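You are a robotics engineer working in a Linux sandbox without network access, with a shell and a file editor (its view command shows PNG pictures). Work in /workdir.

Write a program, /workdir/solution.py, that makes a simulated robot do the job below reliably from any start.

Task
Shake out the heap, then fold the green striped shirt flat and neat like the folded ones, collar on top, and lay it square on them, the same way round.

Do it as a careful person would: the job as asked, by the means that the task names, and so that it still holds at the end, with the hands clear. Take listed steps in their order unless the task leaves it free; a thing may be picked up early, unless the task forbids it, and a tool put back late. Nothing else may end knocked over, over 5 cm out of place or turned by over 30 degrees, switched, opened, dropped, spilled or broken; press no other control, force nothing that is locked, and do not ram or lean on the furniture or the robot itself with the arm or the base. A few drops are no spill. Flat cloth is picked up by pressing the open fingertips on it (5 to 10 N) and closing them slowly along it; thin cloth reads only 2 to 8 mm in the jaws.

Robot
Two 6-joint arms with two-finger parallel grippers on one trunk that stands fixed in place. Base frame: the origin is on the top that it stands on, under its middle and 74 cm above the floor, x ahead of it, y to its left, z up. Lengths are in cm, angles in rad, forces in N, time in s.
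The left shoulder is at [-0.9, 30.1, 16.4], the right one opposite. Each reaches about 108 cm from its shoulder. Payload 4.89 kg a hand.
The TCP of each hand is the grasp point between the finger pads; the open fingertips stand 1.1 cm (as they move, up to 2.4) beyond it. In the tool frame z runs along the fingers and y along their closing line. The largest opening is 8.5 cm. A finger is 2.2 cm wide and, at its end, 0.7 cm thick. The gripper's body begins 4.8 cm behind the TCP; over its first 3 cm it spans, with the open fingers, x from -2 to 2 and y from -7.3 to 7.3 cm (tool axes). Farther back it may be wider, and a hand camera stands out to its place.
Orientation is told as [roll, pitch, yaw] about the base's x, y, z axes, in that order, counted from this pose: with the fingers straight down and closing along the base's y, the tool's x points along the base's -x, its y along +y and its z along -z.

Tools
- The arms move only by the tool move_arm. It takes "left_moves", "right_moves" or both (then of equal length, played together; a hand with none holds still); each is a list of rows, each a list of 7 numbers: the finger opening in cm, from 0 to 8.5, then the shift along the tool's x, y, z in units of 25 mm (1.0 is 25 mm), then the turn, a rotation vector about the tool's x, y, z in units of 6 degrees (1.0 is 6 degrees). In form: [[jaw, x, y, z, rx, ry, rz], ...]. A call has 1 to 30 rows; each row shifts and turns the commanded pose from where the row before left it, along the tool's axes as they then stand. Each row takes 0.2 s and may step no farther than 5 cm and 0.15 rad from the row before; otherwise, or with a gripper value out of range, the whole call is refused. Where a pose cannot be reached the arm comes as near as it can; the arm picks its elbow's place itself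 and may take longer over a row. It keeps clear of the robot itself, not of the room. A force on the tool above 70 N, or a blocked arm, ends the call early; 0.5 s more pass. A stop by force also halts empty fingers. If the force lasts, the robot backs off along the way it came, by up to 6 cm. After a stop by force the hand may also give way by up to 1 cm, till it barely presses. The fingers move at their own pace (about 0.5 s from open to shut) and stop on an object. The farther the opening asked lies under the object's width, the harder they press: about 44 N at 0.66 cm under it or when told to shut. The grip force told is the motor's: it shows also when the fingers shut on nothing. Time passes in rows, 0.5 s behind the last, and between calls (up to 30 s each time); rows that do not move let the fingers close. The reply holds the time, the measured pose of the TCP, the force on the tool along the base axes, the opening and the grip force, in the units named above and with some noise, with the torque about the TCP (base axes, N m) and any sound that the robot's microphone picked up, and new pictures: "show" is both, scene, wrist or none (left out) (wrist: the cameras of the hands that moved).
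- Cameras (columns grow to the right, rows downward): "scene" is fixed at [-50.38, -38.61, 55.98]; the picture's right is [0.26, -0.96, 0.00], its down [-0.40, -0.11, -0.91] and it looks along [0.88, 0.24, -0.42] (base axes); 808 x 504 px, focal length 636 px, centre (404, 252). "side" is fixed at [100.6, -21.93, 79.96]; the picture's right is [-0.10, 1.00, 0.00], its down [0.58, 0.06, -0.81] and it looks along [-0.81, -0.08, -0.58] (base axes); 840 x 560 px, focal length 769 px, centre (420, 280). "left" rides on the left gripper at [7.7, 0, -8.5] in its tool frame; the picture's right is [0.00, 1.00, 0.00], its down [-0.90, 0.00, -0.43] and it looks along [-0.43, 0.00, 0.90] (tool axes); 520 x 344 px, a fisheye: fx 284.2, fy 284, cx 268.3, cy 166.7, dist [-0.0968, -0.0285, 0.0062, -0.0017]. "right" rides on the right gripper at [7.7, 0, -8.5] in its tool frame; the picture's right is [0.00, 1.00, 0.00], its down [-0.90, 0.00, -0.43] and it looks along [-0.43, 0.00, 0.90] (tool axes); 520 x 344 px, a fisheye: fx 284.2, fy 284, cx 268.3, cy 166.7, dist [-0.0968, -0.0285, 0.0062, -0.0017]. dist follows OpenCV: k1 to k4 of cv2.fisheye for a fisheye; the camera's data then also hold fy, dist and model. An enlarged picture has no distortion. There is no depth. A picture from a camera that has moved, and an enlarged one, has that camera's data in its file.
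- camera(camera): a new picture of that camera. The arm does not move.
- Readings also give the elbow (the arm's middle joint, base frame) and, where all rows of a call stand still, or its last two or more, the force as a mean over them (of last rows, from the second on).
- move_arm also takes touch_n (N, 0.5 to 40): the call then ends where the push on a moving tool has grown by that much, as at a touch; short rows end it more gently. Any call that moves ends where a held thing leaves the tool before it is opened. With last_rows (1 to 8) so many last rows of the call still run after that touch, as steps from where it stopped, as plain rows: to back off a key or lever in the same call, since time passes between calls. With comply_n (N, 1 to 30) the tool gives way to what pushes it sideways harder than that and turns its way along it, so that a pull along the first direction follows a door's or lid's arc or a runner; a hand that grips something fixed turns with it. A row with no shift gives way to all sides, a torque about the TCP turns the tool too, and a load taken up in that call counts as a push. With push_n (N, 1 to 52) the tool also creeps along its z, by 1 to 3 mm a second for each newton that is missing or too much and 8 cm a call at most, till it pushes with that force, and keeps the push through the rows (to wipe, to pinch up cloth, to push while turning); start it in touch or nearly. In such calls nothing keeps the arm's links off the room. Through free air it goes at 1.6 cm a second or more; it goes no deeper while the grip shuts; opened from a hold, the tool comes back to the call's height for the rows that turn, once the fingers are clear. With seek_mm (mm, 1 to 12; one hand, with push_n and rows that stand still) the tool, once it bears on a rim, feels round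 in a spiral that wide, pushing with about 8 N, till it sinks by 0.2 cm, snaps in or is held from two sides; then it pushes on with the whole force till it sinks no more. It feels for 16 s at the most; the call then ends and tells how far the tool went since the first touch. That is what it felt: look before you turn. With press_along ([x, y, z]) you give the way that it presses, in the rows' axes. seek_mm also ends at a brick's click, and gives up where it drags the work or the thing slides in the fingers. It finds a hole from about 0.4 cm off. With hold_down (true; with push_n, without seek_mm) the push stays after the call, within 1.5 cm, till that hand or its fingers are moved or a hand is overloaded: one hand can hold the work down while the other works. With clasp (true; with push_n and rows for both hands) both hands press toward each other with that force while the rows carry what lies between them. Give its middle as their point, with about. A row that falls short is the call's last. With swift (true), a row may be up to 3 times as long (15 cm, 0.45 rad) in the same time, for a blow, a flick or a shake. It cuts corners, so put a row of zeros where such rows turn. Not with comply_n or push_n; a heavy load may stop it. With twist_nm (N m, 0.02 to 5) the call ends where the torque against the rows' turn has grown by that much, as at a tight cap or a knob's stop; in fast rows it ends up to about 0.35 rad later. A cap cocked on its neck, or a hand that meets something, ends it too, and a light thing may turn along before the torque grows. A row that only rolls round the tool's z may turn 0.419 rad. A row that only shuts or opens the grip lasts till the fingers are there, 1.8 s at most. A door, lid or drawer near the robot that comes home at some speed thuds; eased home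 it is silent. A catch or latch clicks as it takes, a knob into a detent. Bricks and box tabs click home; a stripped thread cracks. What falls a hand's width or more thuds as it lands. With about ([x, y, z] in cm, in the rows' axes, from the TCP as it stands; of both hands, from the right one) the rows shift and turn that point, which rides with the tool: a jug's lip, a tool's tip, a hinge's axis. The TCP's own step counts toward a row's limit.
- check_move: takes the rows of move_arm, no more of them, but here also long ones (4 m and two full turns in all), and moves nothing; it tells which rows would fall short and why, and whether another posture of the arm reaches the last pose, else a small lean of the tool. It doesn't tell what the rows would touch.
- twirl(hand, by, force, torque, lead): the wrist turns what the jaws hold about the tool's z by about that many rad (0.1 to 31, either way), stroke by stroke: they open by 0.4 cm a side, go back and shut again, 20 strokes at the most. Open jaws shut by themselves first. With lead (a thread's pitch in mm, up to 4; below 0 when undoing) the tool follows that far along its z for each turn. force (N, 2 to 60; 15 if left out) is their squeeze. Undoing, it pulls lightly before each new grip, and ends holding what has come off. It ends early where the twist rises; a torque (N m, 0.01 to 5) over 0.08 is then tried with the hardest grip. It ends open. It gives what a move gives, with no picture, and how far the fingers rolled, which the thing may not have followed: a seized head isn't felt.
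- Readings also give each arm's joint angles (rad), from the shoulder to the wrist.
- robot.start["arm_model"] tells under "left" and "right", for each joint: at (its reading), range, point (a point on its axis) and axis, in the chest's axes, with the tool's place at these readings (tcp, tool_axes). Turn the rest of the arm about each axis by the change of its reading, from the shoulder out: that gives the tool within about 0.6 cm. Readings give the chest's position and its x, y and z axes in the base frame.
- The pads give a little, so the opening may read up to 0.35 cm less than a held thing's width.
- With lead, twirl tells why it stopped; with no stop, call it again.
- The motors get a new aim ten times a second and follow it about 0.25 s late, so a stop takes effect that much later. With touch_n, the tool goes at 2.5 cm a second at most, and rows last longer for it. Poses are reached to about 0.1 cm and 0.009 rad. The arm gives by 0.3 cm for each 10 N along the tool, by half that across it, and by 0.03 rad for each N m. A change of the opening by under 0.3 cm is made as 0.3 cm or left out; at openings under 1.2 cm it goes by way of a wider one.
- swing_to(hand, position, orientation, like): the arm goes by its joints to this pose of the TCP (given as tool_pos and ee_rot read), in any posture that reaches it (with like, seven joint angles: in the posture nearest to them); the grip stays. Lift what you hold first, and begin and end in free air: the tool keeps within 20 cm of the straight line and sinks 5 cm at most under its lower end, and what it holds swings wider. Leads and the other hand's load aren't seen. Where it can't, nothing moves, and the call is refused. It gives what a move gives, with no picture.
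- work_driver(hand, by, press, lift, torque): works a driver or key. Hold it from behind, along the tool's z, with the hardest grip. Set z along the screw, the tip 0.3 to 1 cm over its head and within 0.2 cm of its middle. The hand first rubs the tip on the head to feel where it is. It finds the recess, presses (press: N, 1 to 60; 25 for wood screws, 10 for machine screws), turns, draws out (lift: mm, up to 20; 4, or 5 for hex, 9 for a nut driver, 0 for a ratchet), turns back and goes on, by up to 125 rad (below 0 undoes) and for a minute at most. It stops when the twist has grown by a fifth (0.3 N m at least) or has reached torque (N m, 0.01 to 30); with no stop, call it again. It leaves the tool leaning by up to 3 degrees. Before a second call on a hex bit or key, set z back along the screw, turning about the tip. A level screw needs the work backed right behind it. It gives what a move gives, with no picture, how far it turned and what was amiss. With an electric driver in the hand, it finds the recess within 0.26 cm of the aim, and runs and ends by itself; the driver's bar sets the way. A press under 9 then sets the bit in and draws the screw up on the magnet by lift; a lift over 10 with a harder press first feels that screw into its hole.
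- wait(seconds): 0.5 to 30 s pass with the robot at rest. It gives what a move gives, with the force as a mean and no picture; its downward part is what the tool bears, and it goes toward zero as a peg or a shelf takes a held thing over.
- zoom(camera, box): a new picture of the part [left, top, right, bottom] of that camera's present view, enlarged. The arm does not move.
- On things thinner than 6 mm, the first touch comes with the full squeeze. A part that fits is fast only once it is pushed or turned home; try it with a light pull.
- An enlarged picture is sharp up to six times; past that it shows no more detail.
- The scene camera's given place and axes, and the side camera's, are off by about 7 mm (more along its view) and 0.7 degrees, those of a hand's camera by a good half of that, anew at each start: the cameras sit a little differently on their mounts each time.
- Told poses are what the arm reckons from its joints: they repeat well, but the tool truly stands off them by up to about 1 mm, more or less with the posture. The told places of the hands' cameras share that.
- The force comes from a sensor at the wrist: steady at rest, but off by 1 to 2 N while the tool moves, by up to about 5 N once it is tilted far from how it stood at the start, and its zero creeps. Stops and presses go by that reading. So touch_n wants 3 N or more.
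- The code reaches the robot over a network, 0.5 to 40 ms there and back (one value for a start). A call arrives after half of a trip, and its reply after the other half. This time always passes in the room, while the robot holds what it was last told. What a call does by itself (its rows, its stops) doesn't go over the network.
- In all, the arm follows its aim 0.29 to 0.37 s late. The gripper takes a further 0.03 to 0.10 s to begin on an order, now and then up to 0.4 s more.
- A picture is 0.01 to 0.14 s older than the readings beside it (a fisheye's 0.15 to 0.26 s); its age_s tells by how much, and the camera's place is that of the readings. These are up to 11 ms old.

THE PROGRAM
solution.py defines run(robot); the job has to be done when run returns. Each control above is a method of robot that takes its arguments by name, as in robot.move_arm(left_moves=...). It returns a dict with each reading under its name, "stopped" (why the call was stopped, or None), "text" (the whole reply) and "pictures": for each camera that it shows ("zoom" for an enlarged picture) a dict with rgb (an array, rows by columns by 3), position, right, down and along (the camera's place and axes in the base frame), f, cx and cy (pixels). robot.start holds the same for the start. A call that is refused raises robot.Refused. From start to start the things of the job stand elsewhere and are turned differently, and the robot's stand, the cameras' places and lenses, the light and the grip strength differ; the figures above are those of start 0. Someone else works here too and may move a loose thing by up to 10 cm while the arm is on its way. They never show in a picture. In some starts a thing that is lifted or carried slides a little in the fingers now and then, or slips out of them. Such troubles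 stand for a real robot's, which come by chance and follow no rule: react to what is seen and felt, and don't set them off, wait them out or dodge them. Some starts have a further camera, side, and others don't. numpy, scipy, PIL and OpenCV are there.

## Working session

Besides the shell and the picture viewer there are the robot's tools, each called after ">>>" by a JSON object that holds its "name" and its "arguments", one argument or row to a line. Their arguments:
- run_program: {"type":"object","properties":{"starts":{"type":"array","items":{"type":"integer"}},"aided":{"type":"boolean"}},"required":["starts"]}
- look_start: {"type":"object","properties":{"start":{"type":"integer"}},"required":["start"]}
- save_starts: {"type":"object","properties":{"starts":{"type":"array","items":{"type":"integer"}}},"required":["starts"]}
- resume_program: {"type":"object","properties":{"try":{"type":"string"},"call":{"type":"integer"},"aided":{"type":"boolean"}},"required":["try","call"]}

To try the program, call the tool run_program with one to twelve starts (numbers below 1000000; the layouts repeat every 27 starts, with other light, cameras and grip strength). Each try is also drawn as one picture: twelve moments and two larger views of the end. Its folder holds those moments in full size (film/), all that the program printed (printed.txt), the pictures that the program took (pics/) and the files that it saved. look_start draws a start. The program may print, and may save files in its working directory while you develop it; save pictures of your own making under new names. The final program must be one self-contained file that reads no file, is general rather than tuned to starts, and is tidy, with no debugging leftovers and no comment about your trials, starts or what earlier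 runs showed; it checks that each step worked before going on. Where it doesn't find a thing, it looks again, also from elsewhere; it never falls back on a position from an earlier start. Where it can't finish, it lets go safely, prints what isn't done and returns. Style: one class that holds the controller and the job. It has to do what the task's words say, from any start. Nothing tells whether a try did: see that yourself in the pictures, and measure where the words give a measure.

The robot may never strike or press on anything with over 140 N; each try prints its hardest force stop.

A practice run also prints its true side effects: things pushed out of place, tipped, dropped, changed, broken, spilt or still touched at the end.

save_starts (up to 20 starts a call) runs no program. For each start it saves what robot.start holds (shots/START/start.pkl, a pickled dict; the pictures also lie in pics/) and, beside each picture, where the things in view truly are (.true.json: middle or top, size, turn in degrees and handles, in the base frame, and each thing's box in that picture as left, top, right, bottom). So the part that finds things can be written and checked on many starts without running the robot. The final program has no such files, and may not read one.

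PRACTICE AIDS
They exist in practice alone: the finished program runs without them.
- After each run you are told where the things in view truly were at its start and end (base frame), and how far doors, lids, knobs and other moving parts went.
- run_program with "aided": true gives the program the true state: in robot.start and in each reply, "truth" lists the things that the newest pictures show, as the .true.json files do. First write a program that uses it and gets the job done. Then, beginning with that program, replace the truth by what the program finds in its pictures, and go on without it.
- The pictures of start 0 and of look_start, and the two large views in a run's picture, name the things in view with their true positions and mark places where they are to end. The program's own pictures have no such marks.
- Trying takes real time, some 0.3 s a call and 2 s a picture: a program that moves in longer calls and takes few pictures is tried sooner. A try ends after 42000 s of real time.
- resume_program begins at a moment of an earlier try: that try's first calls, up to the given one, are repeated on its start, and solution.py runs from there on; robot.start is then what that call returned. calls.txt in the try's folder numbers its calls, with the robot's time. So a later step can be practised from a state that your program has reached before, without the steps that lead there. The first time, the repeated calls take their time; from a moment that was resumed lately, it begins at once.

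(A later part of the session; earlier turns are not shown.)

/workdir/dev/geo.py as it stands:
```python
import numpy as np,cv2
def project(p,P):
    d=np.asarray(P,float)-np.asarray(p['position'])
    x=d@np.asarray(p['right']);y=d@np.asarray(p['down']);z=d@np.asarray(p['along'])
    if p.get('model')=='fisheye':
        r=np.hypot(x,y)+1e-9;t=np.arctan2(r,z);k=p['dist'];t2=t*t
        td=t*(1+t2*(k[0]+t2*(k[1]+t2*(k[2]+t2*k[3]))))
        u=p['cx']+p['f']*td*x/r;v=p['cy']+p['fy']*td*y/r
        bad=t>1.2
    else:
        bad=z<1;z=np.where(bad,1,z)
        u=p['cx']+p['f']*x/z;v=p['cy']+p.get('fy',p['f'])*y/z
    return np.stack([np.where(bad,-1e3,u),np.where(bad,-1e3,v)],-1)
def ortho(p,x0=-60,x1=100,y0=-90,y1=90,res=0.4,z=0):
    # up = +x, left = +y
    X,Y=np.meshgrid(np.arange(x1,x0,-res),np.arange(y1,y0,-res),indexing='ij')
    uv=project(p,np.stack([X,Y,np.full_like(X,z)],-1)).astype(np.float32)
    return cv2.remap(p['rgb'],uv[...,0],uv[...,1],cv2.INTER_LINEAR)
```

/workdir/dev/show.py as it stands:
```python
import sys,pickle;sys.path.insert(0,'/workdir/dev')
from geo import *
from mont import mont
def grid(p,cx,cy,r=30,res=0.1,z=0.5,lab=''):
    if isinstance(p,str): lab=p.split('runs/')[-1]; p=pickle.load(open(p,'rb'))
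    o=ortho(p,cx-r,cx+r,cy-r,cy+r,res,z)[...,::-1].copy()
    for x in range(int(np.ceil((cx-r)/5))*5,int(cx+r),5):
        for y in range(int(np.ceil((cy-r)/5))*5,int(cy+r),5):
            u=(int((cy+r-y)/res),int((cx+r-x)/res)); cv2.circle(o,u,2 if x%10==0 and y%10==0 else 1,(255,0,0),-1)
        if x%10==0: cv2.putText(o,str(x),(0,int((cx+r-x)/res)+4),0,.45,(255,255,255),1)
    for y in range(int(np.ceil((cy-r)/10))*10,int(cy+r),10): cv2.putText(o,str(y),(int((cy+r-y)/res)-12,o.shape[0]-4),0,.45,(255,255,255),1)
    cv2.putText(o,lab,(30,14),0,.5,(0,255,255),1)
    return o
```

```bash
cd /workdir; cat src/d_job.py
```

```text
class ShirtFolder:
    """Moves the two arms and does the job."""

    def __init__(self, robot):
        self.robot, self.state = robot, dict(robot.start)
        self.jaw = {hand: min(8.5, self.state[f"{hand}_width"]) for hand in HANDS}
        self.table = self.pile = self.outline = None
        self.random = np.random.default_rng(0)

    # Readings and motion

    def pose(self, hand):
        turn = Rotation.from_euler("xyz", self.state[f"{hand}_ee_rot"]).as_matrix()
        return np.array(self.state[f"{hand}_tool_pos"], float), turn @ TOOL_DOWN

    def joints(self, hand):
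        return np.delete(np.array(self.state[f"{hand}_joint angles"], float), 2)

    def holds(self, hand):
        return self.jaw[hand] == 0 and self.state[f"{hand}_width"] > 0.1

    def send(self, rows, **options):
        self.state.update(self.robot.move_arm(**{f"{hand}_moves": r for hand, r in rows.items()}, **options))
        self.jaw.update({hand: r[-1][0] for hand, r in rows.items()})

    def follow(self, ways, step=4.6, turn=0.138, jaws=None, **options):
        """Play the poses (positions, axes) of the hands together; False if they did not get to the last."""
        jaws = {**self.jaw, **(jaws or {})}
        count = len(next(iter(ways.values()))[0])
        path = {hand: [self.pose(hand)] for hand in ways}
        for i, pace in enumerate(np.broadcast_to(step, count)):
            moves = {hand: (*path[hand][-1], p[i] - path[hand][-1][0],
                            Rotation.from_matrix(path[hand][-1][1].T @ R[i]).as_rotvec())
                     for hand, (p, R) in ways.items()}
            n = int(max(max(np.linalg.norm(d) / pace, np.linalg.norm(w) / turn) for _, _, d, w in moves.values())) + 1
            for hand, (p, R, d, w) in moves.items():
                path[hand] += [(p + f * d, R @ Rotation.from_rotvec(f * w).as_matrix()) for f in np.arange(1, n + 1) / n]
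        scale = 3 if options.get("swift") else 1
        for first in range(1, len(next(iter(path.values()))), 30):
            goals = {hand: poses[first:first + 30] for hand, poses in path.items()}
            self.send({hand: self.rows(hand, poses, jaws[hand], scale) for hand, poses in goals.items()}, **options)
            if self.state["stopped"] or any(np.linalg.norm(self.pose(h)[0] - g[-1][0]) > 2.5 for h, g in goals.items()):
                return False
        return True

    def rows(self, hand, poses, jaw, scale):
        (p, R), rows = self.pose(hand), []
        for goal, axes in poses:
            d, w = R.T @ (goal - p), Rotation.from_matrix(R.T @ axes).as_rotvec()
            d *= min(1, 4.98 * scale / (np.linalg.norm(d) + 1e-9))
            w *= min(1, 0.1495 * scale / (np.linalg.norm(w) + 1e-9))
            rows.append([float(jaw), *(d / 2.5).tolist(), *(w / np.radians(6)).tolist()])
            p, R = p + R @ d, R @ Rotation.from_rotvec(w).as_matrix()
        return rows

    def travel(self, goal, jaws=None):
        """Take the empty hands through free air to these joint angles."""
        for _ in range(3):
            corners = self.route(goal)
            q = np.vstack([np.linspace(a, b, 120) for a, b in zip(corners, corners[1:])])
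            poses = {hand: forward(hand, q[:, k])[:2] for k, hand in enumerate(HANDS)}
            rows = np.max([np.maximum(np.linalg.norm(np.diff(p, axis=0), axis=1) / 4.3,
                                      Rotation.from_matrix(R[:-1].transpose(0, 2, 1) @ R[1:]).magnitude() / 0.128)
                           for p, R in poses.values()], 0).cumsum()
            i = [*np.searchsorted(rows, np.linspace(0, rows[-1], int(rows[-1]) + 2)[1:-1]), -1, -1]
            if self.follow({hand: (p[i], R[i]) for hand, (p, R) in poses.items()}, 4.95, 0.149, jaws):
                return
        raise RuntimeError("an arm is held up")

    # Planning

    def ground(self, xy, margin=3.0):
        if self.pile is None:
            return np.zeros(xy.shape[:-1])
        return (PILE_TOP + 0.5) * (outside(self.pile, BOARD, xy) < margin)

    def clearance(self, xy):
        """How far places on the table are from its edges, from the pile and from the robot's feet."""
        feet = [np.linalg.norm(xy - (BASE * m)[:2], axis=-1) - 8 for m in MIRROR.values()]
        return np.min([-outside(*self.table, xy), outside(self.pile, BOARD, xy), np.linalg.norm(xy, axis=-1) - 7, *feet], 0)

    def room(self, hand, q):
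        """How clear an arm is of itself, the table, the pile and the room behind it, and its links."""
        links = forward(hand, q)[2]
        ends = links[..., 3:10, :, :]
        height = (ends[..., 2] - self.ground(ends)).min(-1) - (7, 4.5, 4, 4, 4, 2.3, 1.5)
        return np.min([self_gap(links), height.min(-1), 40 * (q[..., 1] + 0.5)], 0), links

    def parks(self, hand):
        """Postures in which an idle arm can wait, and their links."""
        now = self.joints(hand)
        q = np.array([now] + [[a, b, c, b + c, 1.57, now[5] / 2] for a in (-1.7, -1.3, -0.9, -0.5, 0, 0.5)
                              for b, c in ((0, 1.35), (0.35, 0.9))])
        gap, links = self.room(hand, q)
        usable = (gap > 0) & (links[:, -1, 1, 2] > 14)
        return q[usable], links[usable]

    def route(self, goal):
        """Corners of a free way for both arms in joint space, found by growing a tree from either end."""
        ends = np.array([[self.joints(hand) for hand in HANDS], [goal.get(hand, self.joints(hand)) for hand in HANDS]])
        floors = [min(13, forward(hand, ends[:, k])[2][:, 8:, :, 2].min() - 1.5) for k, hand in enumerate(HANDS)]

        def gap(q):
            gaps, links = zip(*(self.room(hand, q[..., k, :]) for k, hand in enumerate(HANDS)))
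            heights = [arm[..., 8:, :, 2].min((-1, -2)) - floor for arm, floor in zip(links, floors)]
            return np.min([*gaps, *heights, mutual_gap(*links)])

        def free(a, b):
            return gap(np.linspace(a, b, int(np.abs((b - a) * (1, 1, 1, 0.6, 0.6, 0.3)).max() / 0.06) + 2)) >= least

        least = min(1.0, gap(ends) - 0.3)
        if free(*ends):
            return list(ends)
        trees = [[[end]] for end in ends]
        for n in range(1500):
            q = ends[0] + self.random.random((2, 1)) * (ends[1] - ends[0]) - (0, 0.1, 0.2, 0.3, 0, 0)
            q += self.random.normal(0, min(0.8, 0.15 + 0.01 * n), (2, 6)) * (1, 0.6, 0.6, 0.6, 0.5, 0.3)
            q = np.clip(q, JOINT_LOW, JOINT_HIGH)
            if gap(q) < least + 1 or min(inverse(h, *forward(h, q[k])[:2])[1] for k, h in enumerate(HANDS)) < 0:
                continue
            joined = []
            for tree in trees:
                nearest = min(tree, key=lambda branch: np.abs(branch[-1] - q).sum())
                branch = next((b for b in (tree[0], nearest) if free(b[-1], q)), None)
                if branch:
                    tree.append(branch + [q])
                    joined.append(branch)
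            if len(joined) == 2:
                return joined[0] + [q] + joined[1][::-1]
        raise RuntimeError("there is no free way for the arms")

    def choices(self, hand, track, k, layers):
        """Every tilt of a hand at every key of a track, for each layer (swivel, flip), with its cost."""
        R = tool_axes(track.azimuth[:, None] + layers[:, :1, None], TILTS[:, 0], TILTS[:, 1], layers[:, 1:, None])
        p = track.points[:, k, None] - tip_reach(0) * R[..., 2]
        q, gap = inverse(hand, p, R)
        gap[:, :2, ~CAN_PINCH] = -9
        live = (gap > 0).any(2).all(1)
        if not live.any():
            return None
        layers, R, p, q, gap = layers[live], R[live], p[live], q[live], gap[live]
        reached, links = gap > 0, np.zeros(gap.shape + (len(RADII), 2, 3), np.float32)
        room, links[reached] = self.room(hand, q[reached])
        gap[reached] = np.minimum(gap[reached], room)
        cost = crowding(gap) + track.weight[:, None] * ((R[..., :2, 2] + track.wrist[:, None]) ** 2).sum(-1)
        cost[:, 0] += PINCH_COST + 2.5 * np.abs(layers[:, :1]) + 0.03 * np.abs(q[:, 0, :, 5] - self.joints(hand)[5])
        jump = np.abs(q[:, 1:, :, None, ::5] - q[:, :-1, None, :, ::5]).max(-1)
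        step = 0.5 * TILT_CHANGE + BARRED * ((jump > 1.2) | (TILT_CHANGE > 0.35))
        step[:, 0] += BARRED * (TILT_CHANGE > 0)
        return SimpleNamespace(layers=layers, p=p, R=R, q=q, links=links, cost=cost, step=step)

    def plan_with(self, track, layers):
        """The poses along a track for these hands (each with its layers), or None."""
        choices, ways, park = [], [], {}
        for k, hand in enumerate(layers):
            choices.append(self.choices(hand, track, k, layers[hand]))
            ways.append(choices[-1] and cheapest(choices[-1]))
            if not ways[-1] or ways[-1].cost > BARRED / 2:
                return None
        if len(ways) == 1:
            idle = next(hand for hand in HANDS if hand not in layers)
            q, links = self.parks(idle)
            j = mutual_gap(ways[0].links, links[:, None]).min(1).argmax()
            park[idle], other = q[j], np.broadcast_to(links[j], ways[0].links.shape)
        else:
            for k in (0, 1, 0, 1) if mutual_gap(ways[0].links, ways[1].links).min() < 3 else ():
                ways[k] = cheapest(choices[k], ways[1 - k].links)
                if k and ways[k].total < BARRED / 2:
                    break
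            other = ways[1].links
        cost = sum(way.cost for way in ways) + crowding(mutual_gap(ways[0].links, other)).sum()
        if cost > BARRED / 2:
            return None
        gaps, links = zip(*(self.halfway(hand, way) for hand, way in zip(layers, ways)))
        worst = min(np.min(gaps), mutual_gap(links[0], other[1:] if park else links[1]).min())
        if worst < -1.5:
            return None
        cost += 4 * excess(-worst)
        return SimpleNamespace(cost=cost + self.snagging(track, ways[0].links, other), track=track, park=park,
                               ways=dict(zip(layers, ways)))

    def halfway(self, hand, way):
        """The arm's room and links midway between the keys."""
        u, _, v = np.linalg.svd(way.R[1:] + way.R[:-1])
        q, gap = inverse(hand, (way.p[1:] + way.p[:-1]) / 2, u @ v)
        room, links = self.room(hand, q)
        return np.minimum(gap + 1, room), links

    def snagging(self, track, *arms):
        """The cost of hanging cloth that brushes the robot or is held beyond the table."""
        top = np.concatenate([track.points, track.points.mean(1, keepdims=True)], 1)[2:-2]
        cloth = np.stack([top - UP, at(top, np.clip(top[..., 2] - track.style.length - 2, 0, None))], -2)
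        gaps = [capsule_gap(cloth, np.full(top.shape[1], 3.0), arm[2:-2, :5], RADII[:5]) for arm in arms]
        gaps.append(capsule_gap(cloth, np.full(top.shape[1], 3.0), POST, POST_RADII))
        return 0.08 * excess(-np.min(gaps, 0)).sum() + 0.02 * excess(outside(*self.table, top)).sum()

    def plan(self, track):
        """The best plan for a track with either hand at either end, or None."""
        plans = []
        for swivels in filter(len, (track.style.swivels[:1], track.style.swivels[1:])):
            swivels = {track.style.swivels[0], *swivels}
            layers = np.array([(swivel, flip) for swivel in swivels for flip in (1, -1)])
            for hands in itertools.permutations(HANDS, track.points.shape[1]):
                plans.append(self.plan_with(track, dict.fromkeys(hands, layers)))
            if any(plan and plan.cost < 6 for plan in plans):
                break
        return min(filter(None, plans), key=lambda plan: plan.cost, default=None)

    def places(self, footprint):
        """Frames all over the table, and how badly a footprint (u, v, clearance, weight), mirrored in v, fits there."""
        xy = grid(-10, 80, -70, 71, 3.0).reshape(-1, 2)
        xy, axes = xy[self.clearance(xy) > 5], heading(np.radians(np.arange(0, 360, 15)))
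        frames = np.repeat(xy, len(axes), 0)[:, None], np.tile(axes, (len(xy), 1))[:, None]
        footprint = np.vstack([footprint, np.multiply(footprint, (1, -1, 1, 1))])
        return frames, excess(footprint[:, 2] - self.clearance(place(frames, footprint[:, :2]))) @ footprint[:, 3]

    def best_place(self, frames, misfit, guess, tracks, tries=150):
        """The plan for the first of the tracks that a frame gives, at the frame where all of them go best."""
        guess, found = misfit + guess, []
        for _ in range(tries):
            i = guess.argmin()
            if len(found) == 6 or found and guess[i] > min(cost for cost, _ in found):
                break
            frame = frames[0][i, 0], frames[1][i, 0]
            alike = (np.linalg.norm(frames[0][:, 0] - frame[0], axis=1) < 7) & (frames[1][:, 0] @ frame[1] > 0.95)
            guess[alike] += 4
            guess[i] = np.inf
            wanted = tracks(frame)
            plans = list(itertools.takewhile(bool, map(self.plan, wanted)))
            if len(plans) == len(wanted):
                plans[0].frame = frame
                found.append((misfit[i] + 0.5 * sum(plan.cost for plan in plans), plans[0]))
        return min(found, key=lambda f: f[0], default=(0, None))[1]

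    # Seeing

    def look(self, points, z=0.0):
        """A picture from above in which neither arm nor fingers hide these points."""
        middle, best = (points.min(0) + points.max(0)) / 2, (np.inf,)
        offsets = np.vstack([np.zeros(2), 14 * heading(np.arange(6) * np.pi / 3)])
        eyes = np.repeat([at(middle + offset, height) for offset in offsets for height in (58, 48)], 12, 0)
        aim = Rotation.from_rotvec(np.cross(-UP, unit(at(middle, z) - eyes))).as_matrix()
        R = aim @ tool_axes(np.arange(len(eyes)) * np.pi / 6, 0.26)
        sight = np.stack(np.broadcast_arrays(eyes[:, None], at(points, z)), -2)
        x, y, depth = np.einsum("npi,nij->jnp", unit(sight[..., 1, :] - sight[..., 0, :]), R)
        pitch = np.arctan2(-x, depth)
        unseen = excess(-0.1 - pitch) + excess(pitch - np.where(np.abs(y) < 0.22, 0.9, 0.6))
        for hand, idle in (HANDS, HANDS[::-1]):
            q, gap = inverse(hand, eyes - R @ CAMERA, R)
            room, links = self.room(hand, q)
            parks, parked = self.parks(idle)
            own = np.minimum(capsule_gap(sight[:, :, None], np.zeros(1), links[:, None, :6], RADII[:6]),
                             capsule_gap(sight[:, :, None], np.zeros(1), POST, POST_RADII))
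            other = capsule_gap(sight[:, None, :, None], np.zeros(1), parked[:, None], RADII)
            cost = (BARRED * (np.minimum(gap, room) < 1) + 12 * unseen.sum(1) + 0.4 * np.clip(2 - own, 0, 6).sum(1)
                    + 0.1 * np.linalg.norm(eyes[:, :2] - middle, axis=1) + 0.25 * np.abs(q - self.joints(hand)).max(1))
            cost = (cost[:, None] + BARRED * (mutual_gap(links[:, None], parked) < 2)
                    + 0.4 * np.clip(4 - other, 0, 8).sum(2) + 0.2 * np.abs(parks - self.joints(idle)).max(1))
            i, j = np.unravel_index(cost.argmin(), cost.shape)
            if cost[i, j] < best[0]:
                best = cost[i, j], hand, {hand: q[i], idle: parks[j]}
        if best[0] >= BARRED:
            return self.look(points + 0.2 * (MIDDLE - middle), z)
        self.travel(best[2], dict.fromkeys(HANDS, 8.5))
        return self.picture(best[1])

    def picture(self, hand):
        return self.robot.camera(camera=hand)["pictures"][hand]

    def lookouts(self):
        """Places spread over the table, from which to look for a thing that is missing."""
        frame, half = self.table
        return sorted(place(frame, half * [(0, 0), (0.5, 0.5), (0.5, -0.5), (-0.5, 0.5), (-0.5, -0.5)]),
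                      key=lambda xy: np.linalg.norm(xy - MIDDLE))

    def survey(self):
        """Find the table, the pile and roughly the heap."""
        self.travel({hand: inverse(hand, SURVEY * MIRROR[hand], tool_axes(np.pi / 2, 0.44))[0] for hand in HANDS})
        pictures = [self.picture(hand) for hand in HANDS]
        self.table = fit_table([top_view(picture, MIDDLE, 90, 0, 1.0) for picture in pictures])
        frame, score = max((match(top_view(p, vec(25, 0), 55, PILE_TOP, 0.5), PACKAGE) for p in pictures),
                           key=lambda found: found[1])
        self.pile = frame
        if score < 0.75:
            self.find_pile()
        heaps = [view.points.mean(0) for view in map(self.shirt_in, pictures) if view]
        self.outline = ring(np.mean(heaps, 0) if heaps else MIDDLE, 15)

    def find_pile(self, shirt=None):
        """Measure the pile from above, leaving out the frame of a shirt that lies near it."""
        for spot in [self.pile[0], *self.lookouts()]:
            for _ in range(2):
                view = top_view(self.look(ring(spot, 15), PILE_TOP), spot, 36, PILE_TOP)
                if shirt:
                    keep_only(view, view.mask & (outside(shirt, vec(22, 10), seen_at(view, 1.0)) > 0))
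                frame, score = match(view, PACKAGE)
                if score > 0.72 and np.linalg.norm(frame[0] - spot) < 6:
                    self.pile = frame
                    return
                if score < 0.55:
                    break
                spot = frame[0]
        raise RuntimeError("the pile is not to be found")

    def shirt_in(self, picture):
        """The top view of the shirt alone, or None if the picture does not show it."""
        centre = MIDDLE
        for half, cell in ((70, 0.5), (36, CELL)):
            view = top_view(picture, centre, half, 0.5, cell)
            pile = np.minimum(*(outside(self.pile, FOLDED, xy) for xy in (view.xy, seen_at(view, PILE_TOP))))
            pieces = blobs(keep_only(view, view.mask & (pile > 1.5) & (outside(*self.table, view.xy) < 12)), 50)
            if not pieces:
                return None
            points = keep_only(view, pieces[0]).points
            centre = (points.min(0) + points.max(0)) / 2
        return view

    def find_shirt(self):
        """The top view of the shirt from straight above it."""
        for outline in [self.outline] + [ring(spot, 25) for spot in self.lookouts()]:
            for _ in range(3):
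                picture = self.look(outline)
                frame, score = match(top_view(picture, self.pile[0], 28, PILE_TOP, 0.5), PACKAGE)
                if score > 0.75 and 2.5 < np.linalg.norm(frame[0] - self.pile[0]) < 13:
                    self.pile = frame
                view = self.shirt_in(picture)
                if view is None:
                    break
                self.outline = view.points[(view.points @ heading(np.arange(8) * np.pi / 4).T).argmax(0)]
                if np.abs(self.outline.min(0) + self.outline.max(0) - outline.min(0) - outline.max(0)).max() < 18:
                    return view
                outline = self.outline
        raise RuntimeError("the shirt is not to be found")

    # Handling cloth

    def pinch(self, plan, toward=None):
        """Press the open fingertips on the cloth and close them along it; True if every hand has cloth."""
        style, ways = plan.track.style, plan.ways
        self.travel({**plan.park, **{hand: way.q[0] for hand, way in ways.items()}}, dict.fromkeys(ways, style.jaw))
        over = {hand: way.p[1] + 1.1 * abs(way.R[1][2, 0]) * UP + (tip_reach(0) - tip_reach(style.jaw)) * way.R[1][:, 2]
                for hand, way in ways.items()}
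        rest = {hand: self.state[f"{hand}_contact_force"][2] for hand in ways}
        if not self.follow({hand: ([over[hand] + 2 * UP, over[hand] + 0.6 * UP], [way.R[1]] * 2)
                            for hand, way in ways.items()}, step=[4.6, 1]):
            return False
        for _ in range(4):
            self.send({hand: [[style.jaw, 0, 0, 0, 0, 0, 0]] * 4 for hand in ways}, push_n=style.push)
            if all(self.state[f"{hand}_contact_force"][2] - rest[hand] > 0.55 * style.push for hand in ways):
                break
        openings, rows = [*np.arange(style.jaw - 0.8, 1.0, -0.8), 0, 0], {}
        for hand in ways:
            aside = 0 if toward is None else self.pose(hand)[1][:2, 1] @ toward(self.pose(hand)[0][:2])
            aside *= (style.jaw / 2 - 0.3) / 2.5 / (len(openings) - 1)
            rows[hand] = [[float(jaw), 0.12 * (-1) ** k, float(aside * (k > 0)), -0.01, 0, 0, 0]
                          for k, jaw in enumerate(openings)]
        self.send(rows)
        return all(map(self.holds, ways))

    def carry(self, plan, keys, **options):
        """Take the hands through keys of a plan. Returns the keys that are left if a hand loses the cloth."""
        keys, holding = list(keys), [hand for hand in plan.ways if self.holds(hand)]
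        while keys:
            if self.follow({hand: (way.p[keys], way.R[keys]) for hand, way in plan.ways.items()}, **options):
                return []
            away = sum(np.linalg.norm(way.p[keys] - self.pose(hand)[0], axis=1) for hand, way in plan.ways.items())
            keys = keys[away.argmin() + 1:]
            if not all(map(self.holds, holding)):
                break
        return keys

    def let_go(self, plan, key=-1):
        """Open the fingers, draw them out of the cloth and go to a key of the plan."""
        ways, jaws = {}, {}
        for hand, way in plan.ways.items():
            p, R = self.pose(hand)
            ways[hand] = [p - back * R[:, 2] for back in (0.3, 0.6, 0.9, 3)] + [way.p[key]], [R] * 4 + [way.R[key]]
            jaws[hand] = min(8.5, max(2.5, self.state[f"{hand}_width"] + 1.8))
        self.follow(ways, 3.5, jaws=jaws)

    def take(self, plan, toward=None):
        """Pinch the cloth and bring it to where it hangs; False, with empty hands, if that fails."""
        if not self.pinch(plan, toward):
            self.let_go(plan, 0)
            return False
        keys = range(2, plan.track.hang + 1)
        left = self.carry(plan, keys, step=4.8 if plan.track.style.length else plan.track.style.speed)
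        if all(map(self.holds, plan.ways)):
            return True
        if plan.track.style is STACK:
            self.carry(plan, range(keys.stop - len(left) - 1, 1, -1))
            self.let_go(plan, 0)
        else:
            self.lay(plan, keys.stop - len(left))
        return False

    def lay(self, plan, first=None):
        """Lay the cloth down along the rest of the plan and let go."""
        keys = range(first or plan.track.hang + 1, len(plan.track.points) - 1)
        while keys:
            keys = self.carry(plan, keys, step=plan.track.style.speed)
        self.let_go(plan)

    # The job

    def shake_out(self, view):
        """Lift the shirt by two tips, stretch and shake it and lay it down; False if there is no way to."""
        frames, misfit = self.places([(13, 20, 3, 1), (0, 17, 0, 0.2), (-8, 17, 1, 0.6), (-15, 17, 2, 1.5),
                                      (-15, 0, 2, 1), (-20, 15, 0, 0.2)])
        pairs = farthest_tips(view.points)
        for tips in pairs[self.shakes % 2:] + pairs[:1]:
            grips = np.array([inside_tip(view.points, tip, SHAKE.inset) for tip in tips])
            floor = 0.3 + self.ground(grips, 0.5)
            apart = np.linalg.norm(grips[1] - grips[0])
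            widest = max(SHAKE.span, apart)
            safe = min(widest, apart * (0.5 + 0.5 * np.sqrt(max(1, AREA / area(view)))))

            def track(frame, span):
                ends = place(frame, [(13, span / 2), (13, -span / 2)])
                ends = ends[::1 if effort(grips, ends) < effort(grips, ends[::-1]) else -1]
                return lay_track(SHAKE, grips, floor, ends, frame[1], slack=max(0.1, span - safe))

            ends, hem = place(frames, [(13, widest / 2), (13, -widest / 2)]), place(frames, [(-13, 13), (-13, -13)])
            guess = np.minimum(effort(grips, ends), effort(grips, ends[:, ::-1])) + effort(hem)
            plan = self.best_place(frames, misfit + effort(hem), guess - effort(hem),
                                   lambda frame: [track(frame, widest)], 25)
            if plan:
                break
        else:
            return False
        self.shakes += 1
        frame = plan.frame
        if self.take(plan):
            self.follow({hand: (way.p[[plan.track.hang + 1]], way.R[[plan.track.hang + 1]])
                         for hand, way in plan.ways.items()}, touch_n=4)
            span = np.linalg.norm(np.subtract(*(p + tip_reach(0) * R[:, 2] for p, R in map(self.pose, HANDS))))
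            if span < widest - 1:
                layers = {hand: way.layer[None] for hand, way in plan.ways.items()}
                plan = self.plan_with(track(frame, max(safe, span - 1.5)), layers) or plan
                self.carry(plan, [plan.track.hang + 1])
            self.carry(plan, plan.track.hang + np.array([2, 1, 2, 1, 1]), step=14, turn=0.42, swift=True)
            self.lay(plan, plan.track.hang + 2)
            self.outline = place(frame, [(13, 23), (13, -23), (-16, 17), (-16, -17)])
        return True

    def spread(self, view, hem):
        """Lift the shirt by the corners of its hem and lay it out face up; False if there is no way to."""
        uv = local(hem, view.points)
        inset, side = SPREAD.grip
        grips = place(hem, [(uv[np.abs(uv[:, 1] - v) < 1.5, 0].min() + inset, v) for v in (side, -side)])
        face_up = sample(view, 1.0 * view.white, place(hem, grid(5, 12, -11, 11, 0.5))).mean() > 0.2
        ends = np.array([(inset - LENGTH / 2, side), (inset - LENGTH / 2, -side)])[::1 if face_up else -1]
        tucks = [(TUCK.grips - (LENGTH / 2, 0)) * (1, s) for s in (1, -1)]
        middle = np.array([(HALF_FOLD - LENGTH / 2, STACK.side), (HALF_FOLD - LENGTH / 2, -STACK.side)])
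        body = [(u, *rest) for u in np.linspace(-21, 21, 7) for rest in ((3.5, 1, 1), (10, 1.5, 1.2), (15.5, 0.5, 0.25))]
        frames, misfit = self.places(body + [(-21, 14, 1, 0.6), (12, 23, 0, 0.15), (26, 8, 0, 0.15)])
        guess = effort(grips, place(frames, ends)) + sum(effort(place(frames, tuck)) for tuck in tucks)
        guess += effort(place(frames, middle), self.stack_ends())

        def tracks(frame):
            return [lay_track(SPREAD, grips, 0.3, place(frame, ends), -frame[1]), self.stack_track(place(frame, middle)),
                    *(tuck_track(place(frame, tuck), s * left_of(frame[1]), TUCK.reach) for tuck, s in zip(tucks, (1, -1)))]

        plan = self.best_place(frames, misfit, guess, tracks)
        if not plan:
            return False
        if self.take(plan, lambda xy: unit(grips.mean(0) - xy)):
            self.lay(plan)
            self.outline = place(plan.frame, [(u, s * v) for u, v in ((-22, 17), (12, 25), (22, 10)) for s in (1, -1)])
        return True

    def tuck(self, view, frame, side):
        """Turn one side of the shirt under along its outer stripe; False if there is no way to."""
        grips = np.array([on_stripe(view, frame, u, side * SIDE_FOLD) + side * (v - SIDE_FOLD) * left_of(frame[1])
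                          for u, v in TUCK.grips])
        outward = side * left_of(frame[1])
        plan = self.plan(tuck_track(grips, outward, TUCK.reach))
        if plan and self.take(plan, lambda xy: -outward):
            self.lay(plan)
        return bool(plan)

    def stack_ends(self):
        return place(self.pile, [(STACK.inset - FOLDED[0], s * STACK.side) for s in (1, -1)])

    def stack_track(self, grips):
        start = place(self.pile, (FOLDED[0] + STACK.drag, 0))
        return lay_track(STACK, grips, 0.5, self.stack_ends(), -self.pile[1], PILE_TOP + 0.3,
                         bulge=10 * (start[0] < 0))

    def stack(self, view, frame):
        """Pinch the strip across its middle and lay it doubled on the pile; False if there is no way to."""
        uv = local(frame, view.points)
        u = np.percentile(uv[:, 0], 99.8) - (LENGTH - HALF_FOLD)
        across = uv[np.abs(uv[:, 0] - u) < 3, 1]
        grips = place(frame, [(u, (across.min() + across.max()) / 2 + s * STACK.side) for s in (1, -1)])
        self.find_pile((place(frame, (LENGTH / 2, 0)), frame[1]))
        plan = self.plan(self.stack_track(grips))
        if plan and self.take(plan):
            self.lay(plan)
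            self.stacked = True
        return bool(plan)

    def overhang(self, view, frame, side):
        """How far cloth sticks out beyond a fold line of the shirt."""
        return np.percentile(side * local(frame, view.points)[:, 1], 99.8) - FOLDED[1]

    def step(self):
        """Look at the shirt and do the next thing that it needs."""
        view = self.find_shirt()
        if self.shakes:
            frame, score = match(view, STRIP)
            if score > 0.72:
                sides = [s for s in (1, -1) if self.overhang(view, frame, s) > 1.5 and self.tucks[s] < 2]
                if not sides and self.stack(view, frame):
                    return
                for side in sides:
                    if self.tuck(view, frame, side):
                        self.tucks[side] += 1
                        return
            self.tucks = {1: 0, -1: 0}
            hem, score = match(view, HEM)
            if score > 0.95 and self.spread(view, hem):
                return
        if not self.shake_out(view):
            raise RuntimeError("the shirt is out of reach")

    def run(self):
        self.shakes, self.tucks, self.stacked = 0, {1: 0, -1: 0}, False
        self.survey()
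        for _ in range(8):
            self.step()
            if self.stacked:
                self.look(ring(self.pile[0], 17), PILE_TOP)
                return


def run(robot):
    ShirtFolder(robot).run()
```

```bash
cd /workdir; cat dev/build.sh dev/v4.py dev/log_tail.py; cat dev/stages.py dev/ends.py; ls runs runs/012*; nproc
```

```text
#!/bin/bash
# build.sh [tail]  -> solution.py
cd /workdir; cat src/a_geometry.py src/b_vision.py src/c_tracks.py src/d_job.py $1 > ${OUT:-solution.py}

_b={'TUCK.grips':np.array([[2.5,7.2],[37,8.7]]),'TUCK.reach':(8.,11.)}
_c={'TUCK.grips':np.array([[1.5,8.4],[38,8.5]]),'TUCK.reach':(7.,13.),'TUCK.tilt':.52}
VARIANTS={1:{},
 16:{**_b,'SPREAD.grip':(1.6,13.2),'STACK.jaw':5.,'STACK.push':10,'STACK.drag':5},
 12:{**_c,'SPREAD.grip':(.5,13.2),'SPREAD.jaw':3.5,'SPREAD.tilt':.5,'STACK.tilt':.78,'STACK.push':10},
 19:{**_b,'STACK.side':7.6},
 2:{'SPREAD.closing':np.pi/2,'SPREAD.grip':(.5,13.6),'SPREAD.tilt':.5,'STACK.jaw':5.,'STACK.side':6.,'STACK.push':10,'STACK.drag':5},
 18:{**_c,'SPREAD.grip':(1.2,11.5),'STACK.jaw':3.5}}


import os, pickle, time, traceback


class Dev(ShirtFolder):
    t0, shots, label = time.time(), 0, 'survey'

    def note(s, tag, full=False):
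        l = s.state
        t = next((t for t in l.get('truth') or [] if t['name'].startswith('green')), None)
        hands = [f"{h[0]}:{np.round(s.pose(h)[0], 1)} w={l[h + '_width']} g={l[h + '_grasp_force']:.0f} F={np.round(l[h + '_contact_force']).astype(int)}" for h in HANDS] if full else []
        with open('log.txt', 'a') as f:
            print(f"[{tag}] t={l['time_s']:.0f} r={time.time() - s.t0:.0f}", *hands, f"| own {t['own_corners']} neck {t['neck']} open {t['lies_open']} top {t['top_z']}" if t else '', file=f)

    def follow(s, *a, **k):
        ok = super().follow(*a, **k)
        if not ok: s.note('SHORT ' + str(s.state['stopped'])[:110] + ' ' + str(s.state.get('text'))[-0:0], True)
        return ok

    def picture(s, hand):
        p = super().picture(hand)
        if s.pile is not None:
            r = s.robot.zoom(camera=hand, box=[268 - 165, 0, 268 + 165, 330]); s.state['truth'] = r.get('truth')
            s.shots += 1; pickle.dump({**r['pictures']['zoom'], 'fish': p, 'pile': s.pile, 'table': s.table, 'spot': s.spot}, open(f'{s.shots:02d}_{s.label}.pkl', 'wb')); s.note('look ' + s.label)
        return p

    def look(s, points, z=0.0):
        s.spot = (points.min(0) + points.max(0)) / 2
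        return super().look(points, z)

    def snap(s):
        r = s.robot.camera(camera='side' if 'side' in s.robot.start['pictures'] else 'scene'); s.state['truth'] = r.get('truth')

    def pinch(s, plan, toward=None):
        s.label = next(k for k, v in globals().items() if v is plan.track.style).lower()
        s.note(f"{s.label} cost {plan.cost:.1f} " + ' '.join(f"{h} sw{np.degrees(w.layer[0]):.0f} " + '/'.join(str(np.degrees(np.arcsin(-w.R[i][:2, 2] @ np.array([left_of(d), d]).T)).round().astype(int)) for i in (1, -2) for d in [heading(plan.track.azimuth[i])]) for h, w in plan.ways.items()))
        ok = super().pinch(plan, toward); s.note(f'shut {ok}', True); return ok

    def send(s, rows, **k):
        super().send(rows, **k)
        if k.get('push_n') or k.get('touch_n'): s.note('push' if k.get('push_n') else 'stretch', True)

    def lay(s, plan, first=None):
        if s.label != 'tuck': s.snap(); s.note('hang', True)
        super().lay(plan, first); s.snap(); s.note('free')

    def let_go(s, plan, key=-1):
        s.note('laid', True); super().let_go(plan, key)

    def find_pile(s, shirt=None):
        old, s.label = s.label, 'pile'; super().find_pile(shirt); s.label = old
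        s.note(f'pile {s.pile[0].round(1)} {np.degrees(bearing(s.pile[1])):.1f}')

    def find_shirt(s):
        v = super().find_shirt()
        if s.shakes:
            (f, a), (_, b) = match(v, STRIP), match(v, HEM)
            s.note(f'seen strip {a:.2f} hem {b:.2f} area {area(v):.0f} over {s.overhang(v, f, 1):.1f} {s.overhang(v, f, -1):.1f} u {np.percentile(local(f, v.points)[:, 0], [.2, 99.8]).round(1)}')
        return v


def run(robot):
    for k, v in VARIANTS.get(int(os.getcwd().split('start')[-1].split('_')[0]), {}).items(): setattr(globals()[k.split('.')[0]], k.split('.')[1], v)
    s = Dev(robot)
    try: s.run()
    except Exception:
        if 'mock' in os.getcwd(): raise
        print(traceback.format_exc()[-500:])
import sys,glob,os; sys.path.insert(0,'/workdir/dev')
from show import *
# usage: run starts(comma) out [res] [max]
run=sys.argv[1]; rows=[]; res=float(sys.argv[4]) if len(sys.argv)>4 else .2; mx=int(sys.argv[5]) if len(sys.argv)>5 else 7
for n in sys.argv[2].split(','):
    ims=[]
    for f in sorted(glob.glob(f'/workdir/runs/{run}_start{n}/[0-9][0-9]_*.pkl')):
        if 'pile' in f or 'survey' in f: continue
        p=pickle.load(open(f,'rb')); c=p['spot']; end='stack' in f; k=.62 if end else 1
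        im=grid(p,c[0],c[1],30*k,res*k,7 if end else .5,lab=n+' '+os.path.basename(f)[:-4])
        if end:
            pc,a=p['pile']; b=np.array([-a[1],a[0]]); P=np.array([pc+a*u*11.45+b*v*9.45 for u,v in((1,1),(1,-1),(-1,-1),(-1,1))])
            cv2.polylines(im,[np.stack([(c[1]+30*k-P[:,1])/res/k,(c[0]+30*k-P[:,0])/res/k],1).astype(np.int32)],True,(0,0,255),1)
        ims.append(im)
    k=int(60/res)-1; rows.append(np.hstack([i[:k,:k] for i in ims[:mx]]))
w=max(r.shape[1] for r in rows)
cv2.imwrite(sys.argv[3],np.vstack([np.pad(r,((0,0),(0,w-r.shape[1]),(0,0))) for r in rows]),[1,88])
import sys,glob,json,pickle,os; sys.path.insert(0,'/workdir/dev')
from geo import *
# run starts out: side-camera crops of the last hang and the end, and the last wrist view
rows=[]
def crop(f,P,r):
    p=json.load(open(f[:-3]+'json')); p=p.get('camera',p); im=cv2.imread(f); u,v=project(p,P); k=p['f']*r/np.linalg.norm(np.array(p['position'])-P)
    M=np.array([[190/k,0,190-u*190/k],[0,190/k,190-v*190/k]]); return cv2.warpAffine(im,M,(380,380),flags=cv2.INTER_CUBIC)
for n in sys.argv[2].split(','):
    d=f'/workdir/runs/{sys.argv[1]}_start{n}'; z=sorted(glob.glob(d+'/[0-9][0-9]_stack.pkl'))
    if not z: continue
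    p=pickle.load(open(z[0],'rb')); c,a=p['pile']; fs=sorted(glob.glob(d+'/pics/*_side.png'))[1:] or sorted(glob.glob(d+'/pics/*_scene.png'))[1:]
    b=np.array([-a[1],a[0]]); g=np.arange(17,-17,-34/380); XY=c+g[:,None,None]*a+g[None,:,None]*b
    uv=project(p,np.concatenate([XY,np.full((380,380,1),7.)],-1)).astype(np.float32); top=cv2.remap(p['rgb'],uv[...,0],uv[...,1],cv2.INTER_CUBIC)[...,::-1].copy()
    for m,col in((0,(0,0,255)),(2.5,(255,0,0))): cv2.rectangle(top,(int((17-9.45-m)*380/34),int((17-11.45-m)*380/34)),(int((17+9.45+m)*380/34),int((17+11.45+m)*380/34)),col,1)
    cv2.putText(top,n,(4,16),0,.6,(0,255,255),1)
    rows.append(np.vstack([crop(fs[-2],np.r_[c+14*a,22],20),crop(fs[-1],np.r_[c,5],17),top]))
cv2.imwrite(sys.argv[3],np.hstack(rows),[1,88])
runs:
003_start12
004_start2
005_start0
005_start1
005_start10
005_start11
005_start12
005_start3
005_start4
005_start5
005_start6
005_start7
005_start8
005_start9
006_start13
006_start14
006_start15
006_start16
006_start17
006_start18
006_start19
006_start2
006_start20
006_start21
006_start22
006_start23
007_start24
007_start25
007_start26
008_start123
008_start15
008_start150
008_start42
008_start69
008_start96
009_start1
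009_start12
009_start14
009_start15
009_start16
009_start25
010_start123
010_start15
010_start150
010_start42
010_start69
010_start96
011_start123
011_start15
011_start150
011_start42
011_start69
011_start96
012_start1
012_start12
012_start16
012_start18
012_start19
012_start2

runs/012_start1:
01_survey.pkl
02_shake.pkl
03_spread.pkl
04_tuck.pkl
05_tuck.pkl
06_pile.pkl
07_stack.pkl
calls.txt
film
film.png
log.txt
pics
printed.txt
solution.py

runs/012_start12:
01_survey.pkl
02_shake.pkl
03_spread.pkl
04_tuck.pkl
05_shake.pkl
06_spread.pkl
07_shake.pkl
08_spread.pkl
calls.txt
film
film.png
log.txt
pics
printed.txt
solution.py

runs/012_start16:
01_survey.pkl
02_shake.pkl
03_spread.pkl
04_tuck.pkl
05_tuck.pkl
06_pile.pkl
07_stack.pkl
calls.txt
film
film.png
log.txt
pics
printed.txt
solution.py

runs/012_start18:
01_pile.pkl
02_survey.pkl
03_shake.pkl
04_spread.pkl
05_tuck.pkl
06_tuck.pkl
07_pile.pkl
08_stack.pkl
calls.txt
film
film.png
log.txt
pics
printed.txt
solution.py

runs/012_start19:
01_survey.pkl
02_shake.pkl
03_spread.pkl
04_tuck.pkl
05_shake.pkl
06_shake.pkl
07_spread.pkl
08_tuck.pkl
calls.txt
film
film.png
log.txt
pics
printed.txt
solution.py

runs/012_start2:
01_survey.pkl
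02_shake.pkl
03_spread.pkl
04_tuck.pkl
05_tuck.pkl
06_shake.pkl
07_shake.pkl
08_shake.pkl
calls.txt
film
film.png
log.txt
pics
printed.txt
solution.py
2
```

```bash
cd /workdir; cat dev/sim.py dev/mock.py dev/why.py
```

```text
import sys,os,pickle,json,time,traceback; sys.path.insert(0,'/workdir/dev')
from kin import audit
exec(''.join(open(f'/workdir/src/{n}.py').read() for n in ('a_geometry','b_vision','c_tracks','d_job'))+(open(os.environ['TAIL']).read() if 'TAIL' in os.environ else ''))
LAY=json.load(open('/workdir/dev/layouts.json'))
vv,uu=np.mgrid[:344,:520]; x,y=(uu-268.3)/284.2,(vv-166.7)/284.; rd=np.hypot(x,y)+1e-9; th=rd.copy(); K=[-0.0968,-0.0285,0.0062,-0.0017]
for _ in range(30): th=np.clip(th+rd-th*np.polyval([*K[::-1],1],th**2),0,1.3)
RAY=np.stack([np.sin(th)*x/rd,np.sin(th)*y/rd,np.cos(th)],-1)
GREEN,WHITE=(50,140,80),(225,225,220)
def body(u,v):
    v=np.abs(v); top=np.where(v<5,41+.35*v,42.8-.38*(v-5))
    return (u>0)&(u<top)&((v<16.1)|(u>26)&(v<25-.55*np.abs(u-31)))
class Sim:
    class Refused(Exception): pass
    def __init__(s,n):
        s.start=pickle.load(open(f'/workdir/shots/{n%27}/start.pkl','rb')); s.st=dict(s.start); s.n=0; L=LAY[str(n%27)]; s.rng=np.random.default_rng(n)
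        s.table=((np.array(L['table'][0]),np.array(L['table'][1])),np.array(L['table'][2])); s.pile=tuple(map(np.array,L['seen_pile']))
        C=np.array(L['heap']['own_corners'])[:,:2]; s.kind='heap'; s.fr=(C[2:].mean(0),unit(C[2]-C[3])); s.face=1 if (n//27)%2 else -1; s.tucked=set(); s.grip={}; s.log=[]; s.trail=[]; s.worst=(9,)
        s.shapes=[]
    def reply(s,**k): return {**s.st,'stopped':None,'text':'',**k}
    def tip(s,h):
        R=Rotation.from_euler('xyz',s.st[h+'_ee_rot']).as_matrix()@TOOL_DOWN; return np.array(s.st[h+'_tool_pos'])+2.4*R[:,2],R
    def move_arm(s,left_moves=None,right_moves=None,swift=False,push_n=0,**kw):
        s.n+=1; T={}; n=len(left_moves or right_moves); assert 0<n<=30; rel=False
        for h,rows in zip(HANDS,(left_moves,right_moves)):
            p=np.array(s.st[h+'_tool_pos'],float);R=s.tip(h)[1];P=[];Q=[]
            for r in rows or [[0,0,0,0,0,0,0]]*n:
                r=np.array(r,float);k=3 if swift else 1
                assert np.linalg.norm(r[1:4])*2.5<=5*k and np.linalg.norm(r[4:])*np.radians(6)<=.15*k and 0<=r[0]<=8.5,r
                p=p+R@r[1:4]*2.5;R=R@Rotation.from_rotvec(r[4:]*np.radians(6)).as_matrix();P.append(p);Q.append(R)
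            T[h]=(np.array(P),np.array(Q))
            if rows:
                if h in s.grip and r[0]>0: rel=True; s.grip[h]=(s.grip[h],s.tip(h)[0][:2])
                s.st[h+'_tool_pos']=p.tolist(); s.st[h+'_ee_rot']=Rotation.from_matrix(R@TOOL_DOWN).as_euler('xyz').tolist(); s.st[h+'_joint angles']=np.insert(inverse(h,p,R)[0],2,0).tolist()
                s.st[h+'_width']=float(r[0]) or .4; s.st[h+'_contact_force']=[0,0,push_n]
                if r[0]==0 and h not in s.grip: s.grip[h]=local(s.fr,s.tip(h)[0])*(1,s.face); s.trail=[]
        s.trail+=list(np.mean([(T[h][0]+2.4*T[h][1][:,:,2]) for h in s.grip],0)) if s.grip and not rel else []
        if rel: s.release()
        g=audit(*T['left'],*T['right']); k=min(g,key=lambda k:g[k].min()); s.worst=min(s.worst,(round(float(g[k].min()),1),s.n,str(k)))
        s.st['time_s']+=.2*n+.5
        return s.reply()
    def release(s):
        G,E=map(np.array,zip(*s.grip.values())); s.grip={}
        if len(G)==1: s.kind='heap'; s.fr=(E[0],s.fr[1]); s.log.append('drag'); return
        d=unit(s.trail[-1][:2]-s.trail[-5][:2]); b=unit(E[0]-E[1]); a=left_of(b)*np.sign(left_of(b)@d)
        if s.kind=='heap': s.face=s.face*np.sign(left_of(a)@b)*np.sign(G[0,0]-G[1,0]); s.fr=(E.mean(0)-26*a,a); s.kind='half'
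        elif G[:,0].max()<5: s.face=np.sign(G[0,1]-G[1,1])*np.sign(left_of(-a)@b); s.fr=(E.mean(0)+a*G[0,0],-a); s.kind='flat'; s.tucked=set()
        elif np.ptp(G[:,0])>20: s.tucked.add(np.sign(G[0,1])); s.log.append('tuck'); return
        else:
            s.face=np.sign(G[0,1]-G[1,1])*np.sign(left_of(-a)@b); s.fr=(E.mean(0)+a*(G[0,0]+1.2),-a); s.kind='pack'
            s.log.append(f'pack {local(s.pile,place(s.fr,(31.4,0))).round(1)} face {s.face:.0f}'); return
        s.log.append(f"{s.kind}{'+' if s.face>0 else '-'} {place(s.fr,(21 if s.kind=='flat' else 13,0)).round().astype(int)} {np.degrees(bearing(s.fr[1])):.0f}"); s.shapes.append((s.kind,s.fr))
    def draw(s,hit):
        xy=hit(0); img=np.where((outside(*s.table,xy)<0)[...,None],(170,105,60),(190,150,108)).astype(np.uint8)
        def put(m,u,v,face=1): img[m]=GREEN; img[m&(front_print(u,v)>0)&(face>0)]=WHITE
        img[outside(s.pile,BOARD,hit(1))<0]=(190,150,90)
        u,v=np.moveaxis(local(s.pile,hit(5)),-1,0); u=u+31.4; put(body(u,v)&(u>20)&(np.abs(v)<9.4),u,v)
        u,v=np.moveaxis(local(s.fr,hit(7.5 if s.kind=='pack' else .5)),-1,0)
        if s.kind=='heap': put((np.hypot(u/10.3,v/7.5)<1)&(np.abs(u)+.9*np.abs(v)<10.3),u*.7+v+20,v*.7-u)
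        else:
            m=body(u,v)
            for t in s.tucked: m&=t*v<9.3
            put(m&{'half':u<28,'pack':u>20.2,'flat':True}[s.kind],u,v,s.face)
        return img
    def camera(s,camera):
        if camera not in HANDS: return s.reply()
        p,R=s.tip(camera); p=p-2.4*R[:,2]; e=p+R@CAMERA; A=np.array([R@a for a in ([0,1,0],unit(vec(-.9,0,-.43)),unit(vec(-.43,0,.9)))]); d=RAY@A; dz=np.minimum(d[...,2:],-.02)
        img=s.draw(lambda z:e[:2]+d[...,:2]*(z-e[2])/dz); s.st['time_s']+=.05
        return s.reply(pictures={camera:dict(rgb=img,position=e,right=A[0],down=A[1],along=A[2],f=284.2,fy=284.,cx=268.3,cy=166.7,dist=K,model='fisheye')})
    def zoom(s,camera,box): return s.reply(pictures={'zoom':s.start['pictures']['scene']})
def one(n):
    m=Sim(n); t0=time.time(); d=f'/tmp/mock_start{n}'; os.makedirs(d,exist_ok=True); os.chdir(d); os.system('rm -f log.txt')
    try: run(m)
    except Exception: m.log.append(traceback.format_exc()[-int(os.environ.get('TB',70)):])
    xy=grid(-30,90,-75,75,.75)[::-1,::-1]; im=m.draw(lambda z:xy)[...,::-1].copy(); P=lambda q:np.stack([(75-q[...,1])/.75,(90-q[...,0])/.75],-1).astype(np.int32)
    for c in ((6,42),(6,-42),(0,0)): cv2.circle(im,tuple(map(int,P(vec(*c)))),10,(60,60,60),-1)
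    for k,fr in m.shapes: cv2.polylines(im,[P(place(fr,[(0,-16),(0,16),(26,16),(27,24),(27,-24),(26,-16)] if k=='half' else [(0,-16),(0,16),(26,16),(31,25),(43,5),(43,-5),(31,-25),(26,-16)]))],True,(255,0,0) if k=='half' else (0,0,255),1)
    cv2.putText(im,str(n),(3,14),0,.5,(0,0,0),1)
    return f"{n} t={m.st['time_s']:.0f} cpu={time.time()-t0:.0f} {m.worst if m.worst[0]<-.3 else ''} "+' | '.join(m.log),im
if __name__=='__main__':
    import multiprocessing as mp; cv2.setNumThreads(1); ims=[]
    for t,im in mp.Pool(2,maxtasksperchild=1).imap(one,[int(n) for n in sys.argv[1:]]): print(t,flush=True); ims.append(im)
    ims+=[0*ims[0]]*(-len(ims)%9); cv2.imwrite('/workdir/dev/m1.jpg',np.vstack([np.hstack(ims[i:i+9]) for i in range(0,len(ims),9)]))
import sys,os,pickle,runpy,json,shutil; sys.path.insert(0,'/workdir/dev')
import numpy as np
from base import rpy,R0,Rot,H
from kin import audit,ik
class Mock:
    class Refused(Exception): pass
    def __init__(s,start): s.start=start; s.st=dict(start); s.n=0
    def reply(s,**k): return {**s.st,'stopped':None,'text':'','pictures':s.start['pictures'],'truth':s.start['truth'],**k}
    def move_arm(s,left_moves=None,right_moves=None,swift=False,**kw):
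        s.n+=1; T={}; n=len(left_moves or right_moves); assert n<=30
        for h,rows in zip(H,(left_moves,right_moves)):
            p=np.array(s.st[h+'_tool_pos'],float);R=rpy(*s.st[h+'_ee_rot']);P=[];Q=[]
            for r in rows or [[s.st[h+'_width'],0,0,0,0,0,0]]*n:
                r=np.array(r,float);k=3 if swift else 1
                assert np.linalg.norm(r[1:4])*2.5<=5*k and np.linalg.norm(r[4:])*np.radians(6)<=(.15*k if r[4] or r[5] or r[1:4].any() else .419) and 0<=r[0]<=8.53,r
                p=p+R@r[1:4]*2.5;R=R@Rot.from_rotvec(r[4:]*np.radians(6)).as_matrix();P.append(p);Q.append(R)
            T[h]=(np.array(P),np.array(Q)); s.st[h+'_tool_pos']=p.tolist(); s.st[h+'_ee_rot']=Rot.from_matrix(R@R0).as_euler('xyz').tolist(); s.st[h+'_width']=float(r[0]); s.st[h+'_joint angles']=np.insert(ik(h,p,R)[0],2,0).tolist()
        g=audit(*T['left'],*T['right']); k=min(g,key=lambda k:g[k].min())
        if g[k].min()<-0.3: print('   call',s.n,'row',g[k].argmin()+1,'of',n,k,g[k].min().round(1))
        s.st['time_s']+=.2*n+.5
        return s.reply()
    def camera(s,camera): return s.reply()
    def zoom(s,camera,box): return s.reply(pictures={'zoom':s.start['pictures']['scene']})
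    def wait(s,seconds): s.st['time_s']+=seconds; return s.reply()
    def check_move(s,**k): return s.reply(text='every row is in reach')
if __name__=='__main__':
    for n in map(int,sys.argv[1:]):
        st=pickle.load(open(f'/workdir/shots/{n%27}/start.pkl','rb')); st['truth']=json.load(open(f'/workdir/shots/{n%27}/pics/000_scene.true.json'))['things']
        d=f'/tmp/mock_start{n}'; os.makedirs(d,exist_ok=True); os.chdir(d)
        m=Mock(st); print('start',n); runpy.run_path('/workdir/solution.py')['run'](m); print('   time',round(m.st['time_s'],1))
import sys; __name__='x'
exec(open('/workdir/dev/sim.py').read())
def why(s,t):
    lay=np.array([(t.style.swivels[0],1),(t.style.swivels[0],-1)])
    for hands in itertools.permutations(HANDS,2):
        out=[];W=[]
        for k,h in enumerate(hands):
            c=s.choices(h,t,k,lay)
            if c is None:
                R=tool_axes(t.azimuth[:,None],TILTS[:,0],TILTS[:,1]); q,g=inverse(h,t.points[:,k,None]-2.4*R[...,2],R); g[:2,~CAN_PINCH]=-9
                out.append(f'{h} unreachable keys {np.nonzero(~(g>0).any(1))[0]}'); continue
            w=cheapest(c); W.append((c,w)); bad=np.nonzero((c.cost>BARRED/2).all(2).all(0))[0]
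            out.append(f'{h} {w.cost:.0f} {[(int(b),*t.points[b,k].round().astype(int).tolist()) for b in bad] or ""}')
        if len(W)==2 and max(w.cost for c,w in W)<500:
            bad=[]
            for n in range(len(t.points)):
                L=[c.links[:,n][c.cost[:,n]<500] for c,w in W]; g=mutual_gap(L[0][:,None],L[1][None]).max()
                if g<0: bad.append((n,round(float(g),1)))
            p=s.plan_with(t,dict.fromkeys(hands,lay)); out.append(f'mutual {bad} plan {p and round(p.cost,1)}')
        print('    ',' | '.join(out),'of',len(t.points),'hang',t.hang)
def setup(n):
    m=Sim(n); s=ShirtFolder(m); s.table=m.table; s.pile=m.pile; return s
```

```bash
cd /workdir; python dev/stages.py 012 1,16,18 /tmp/a.jpg .22 7; python dev/ends.py 012 1,16,18 /tmp/b.jpg; python dev/stages.py 012 12,19,2 /tmp/c.jpg .22 7
```

```text
(no output)
```

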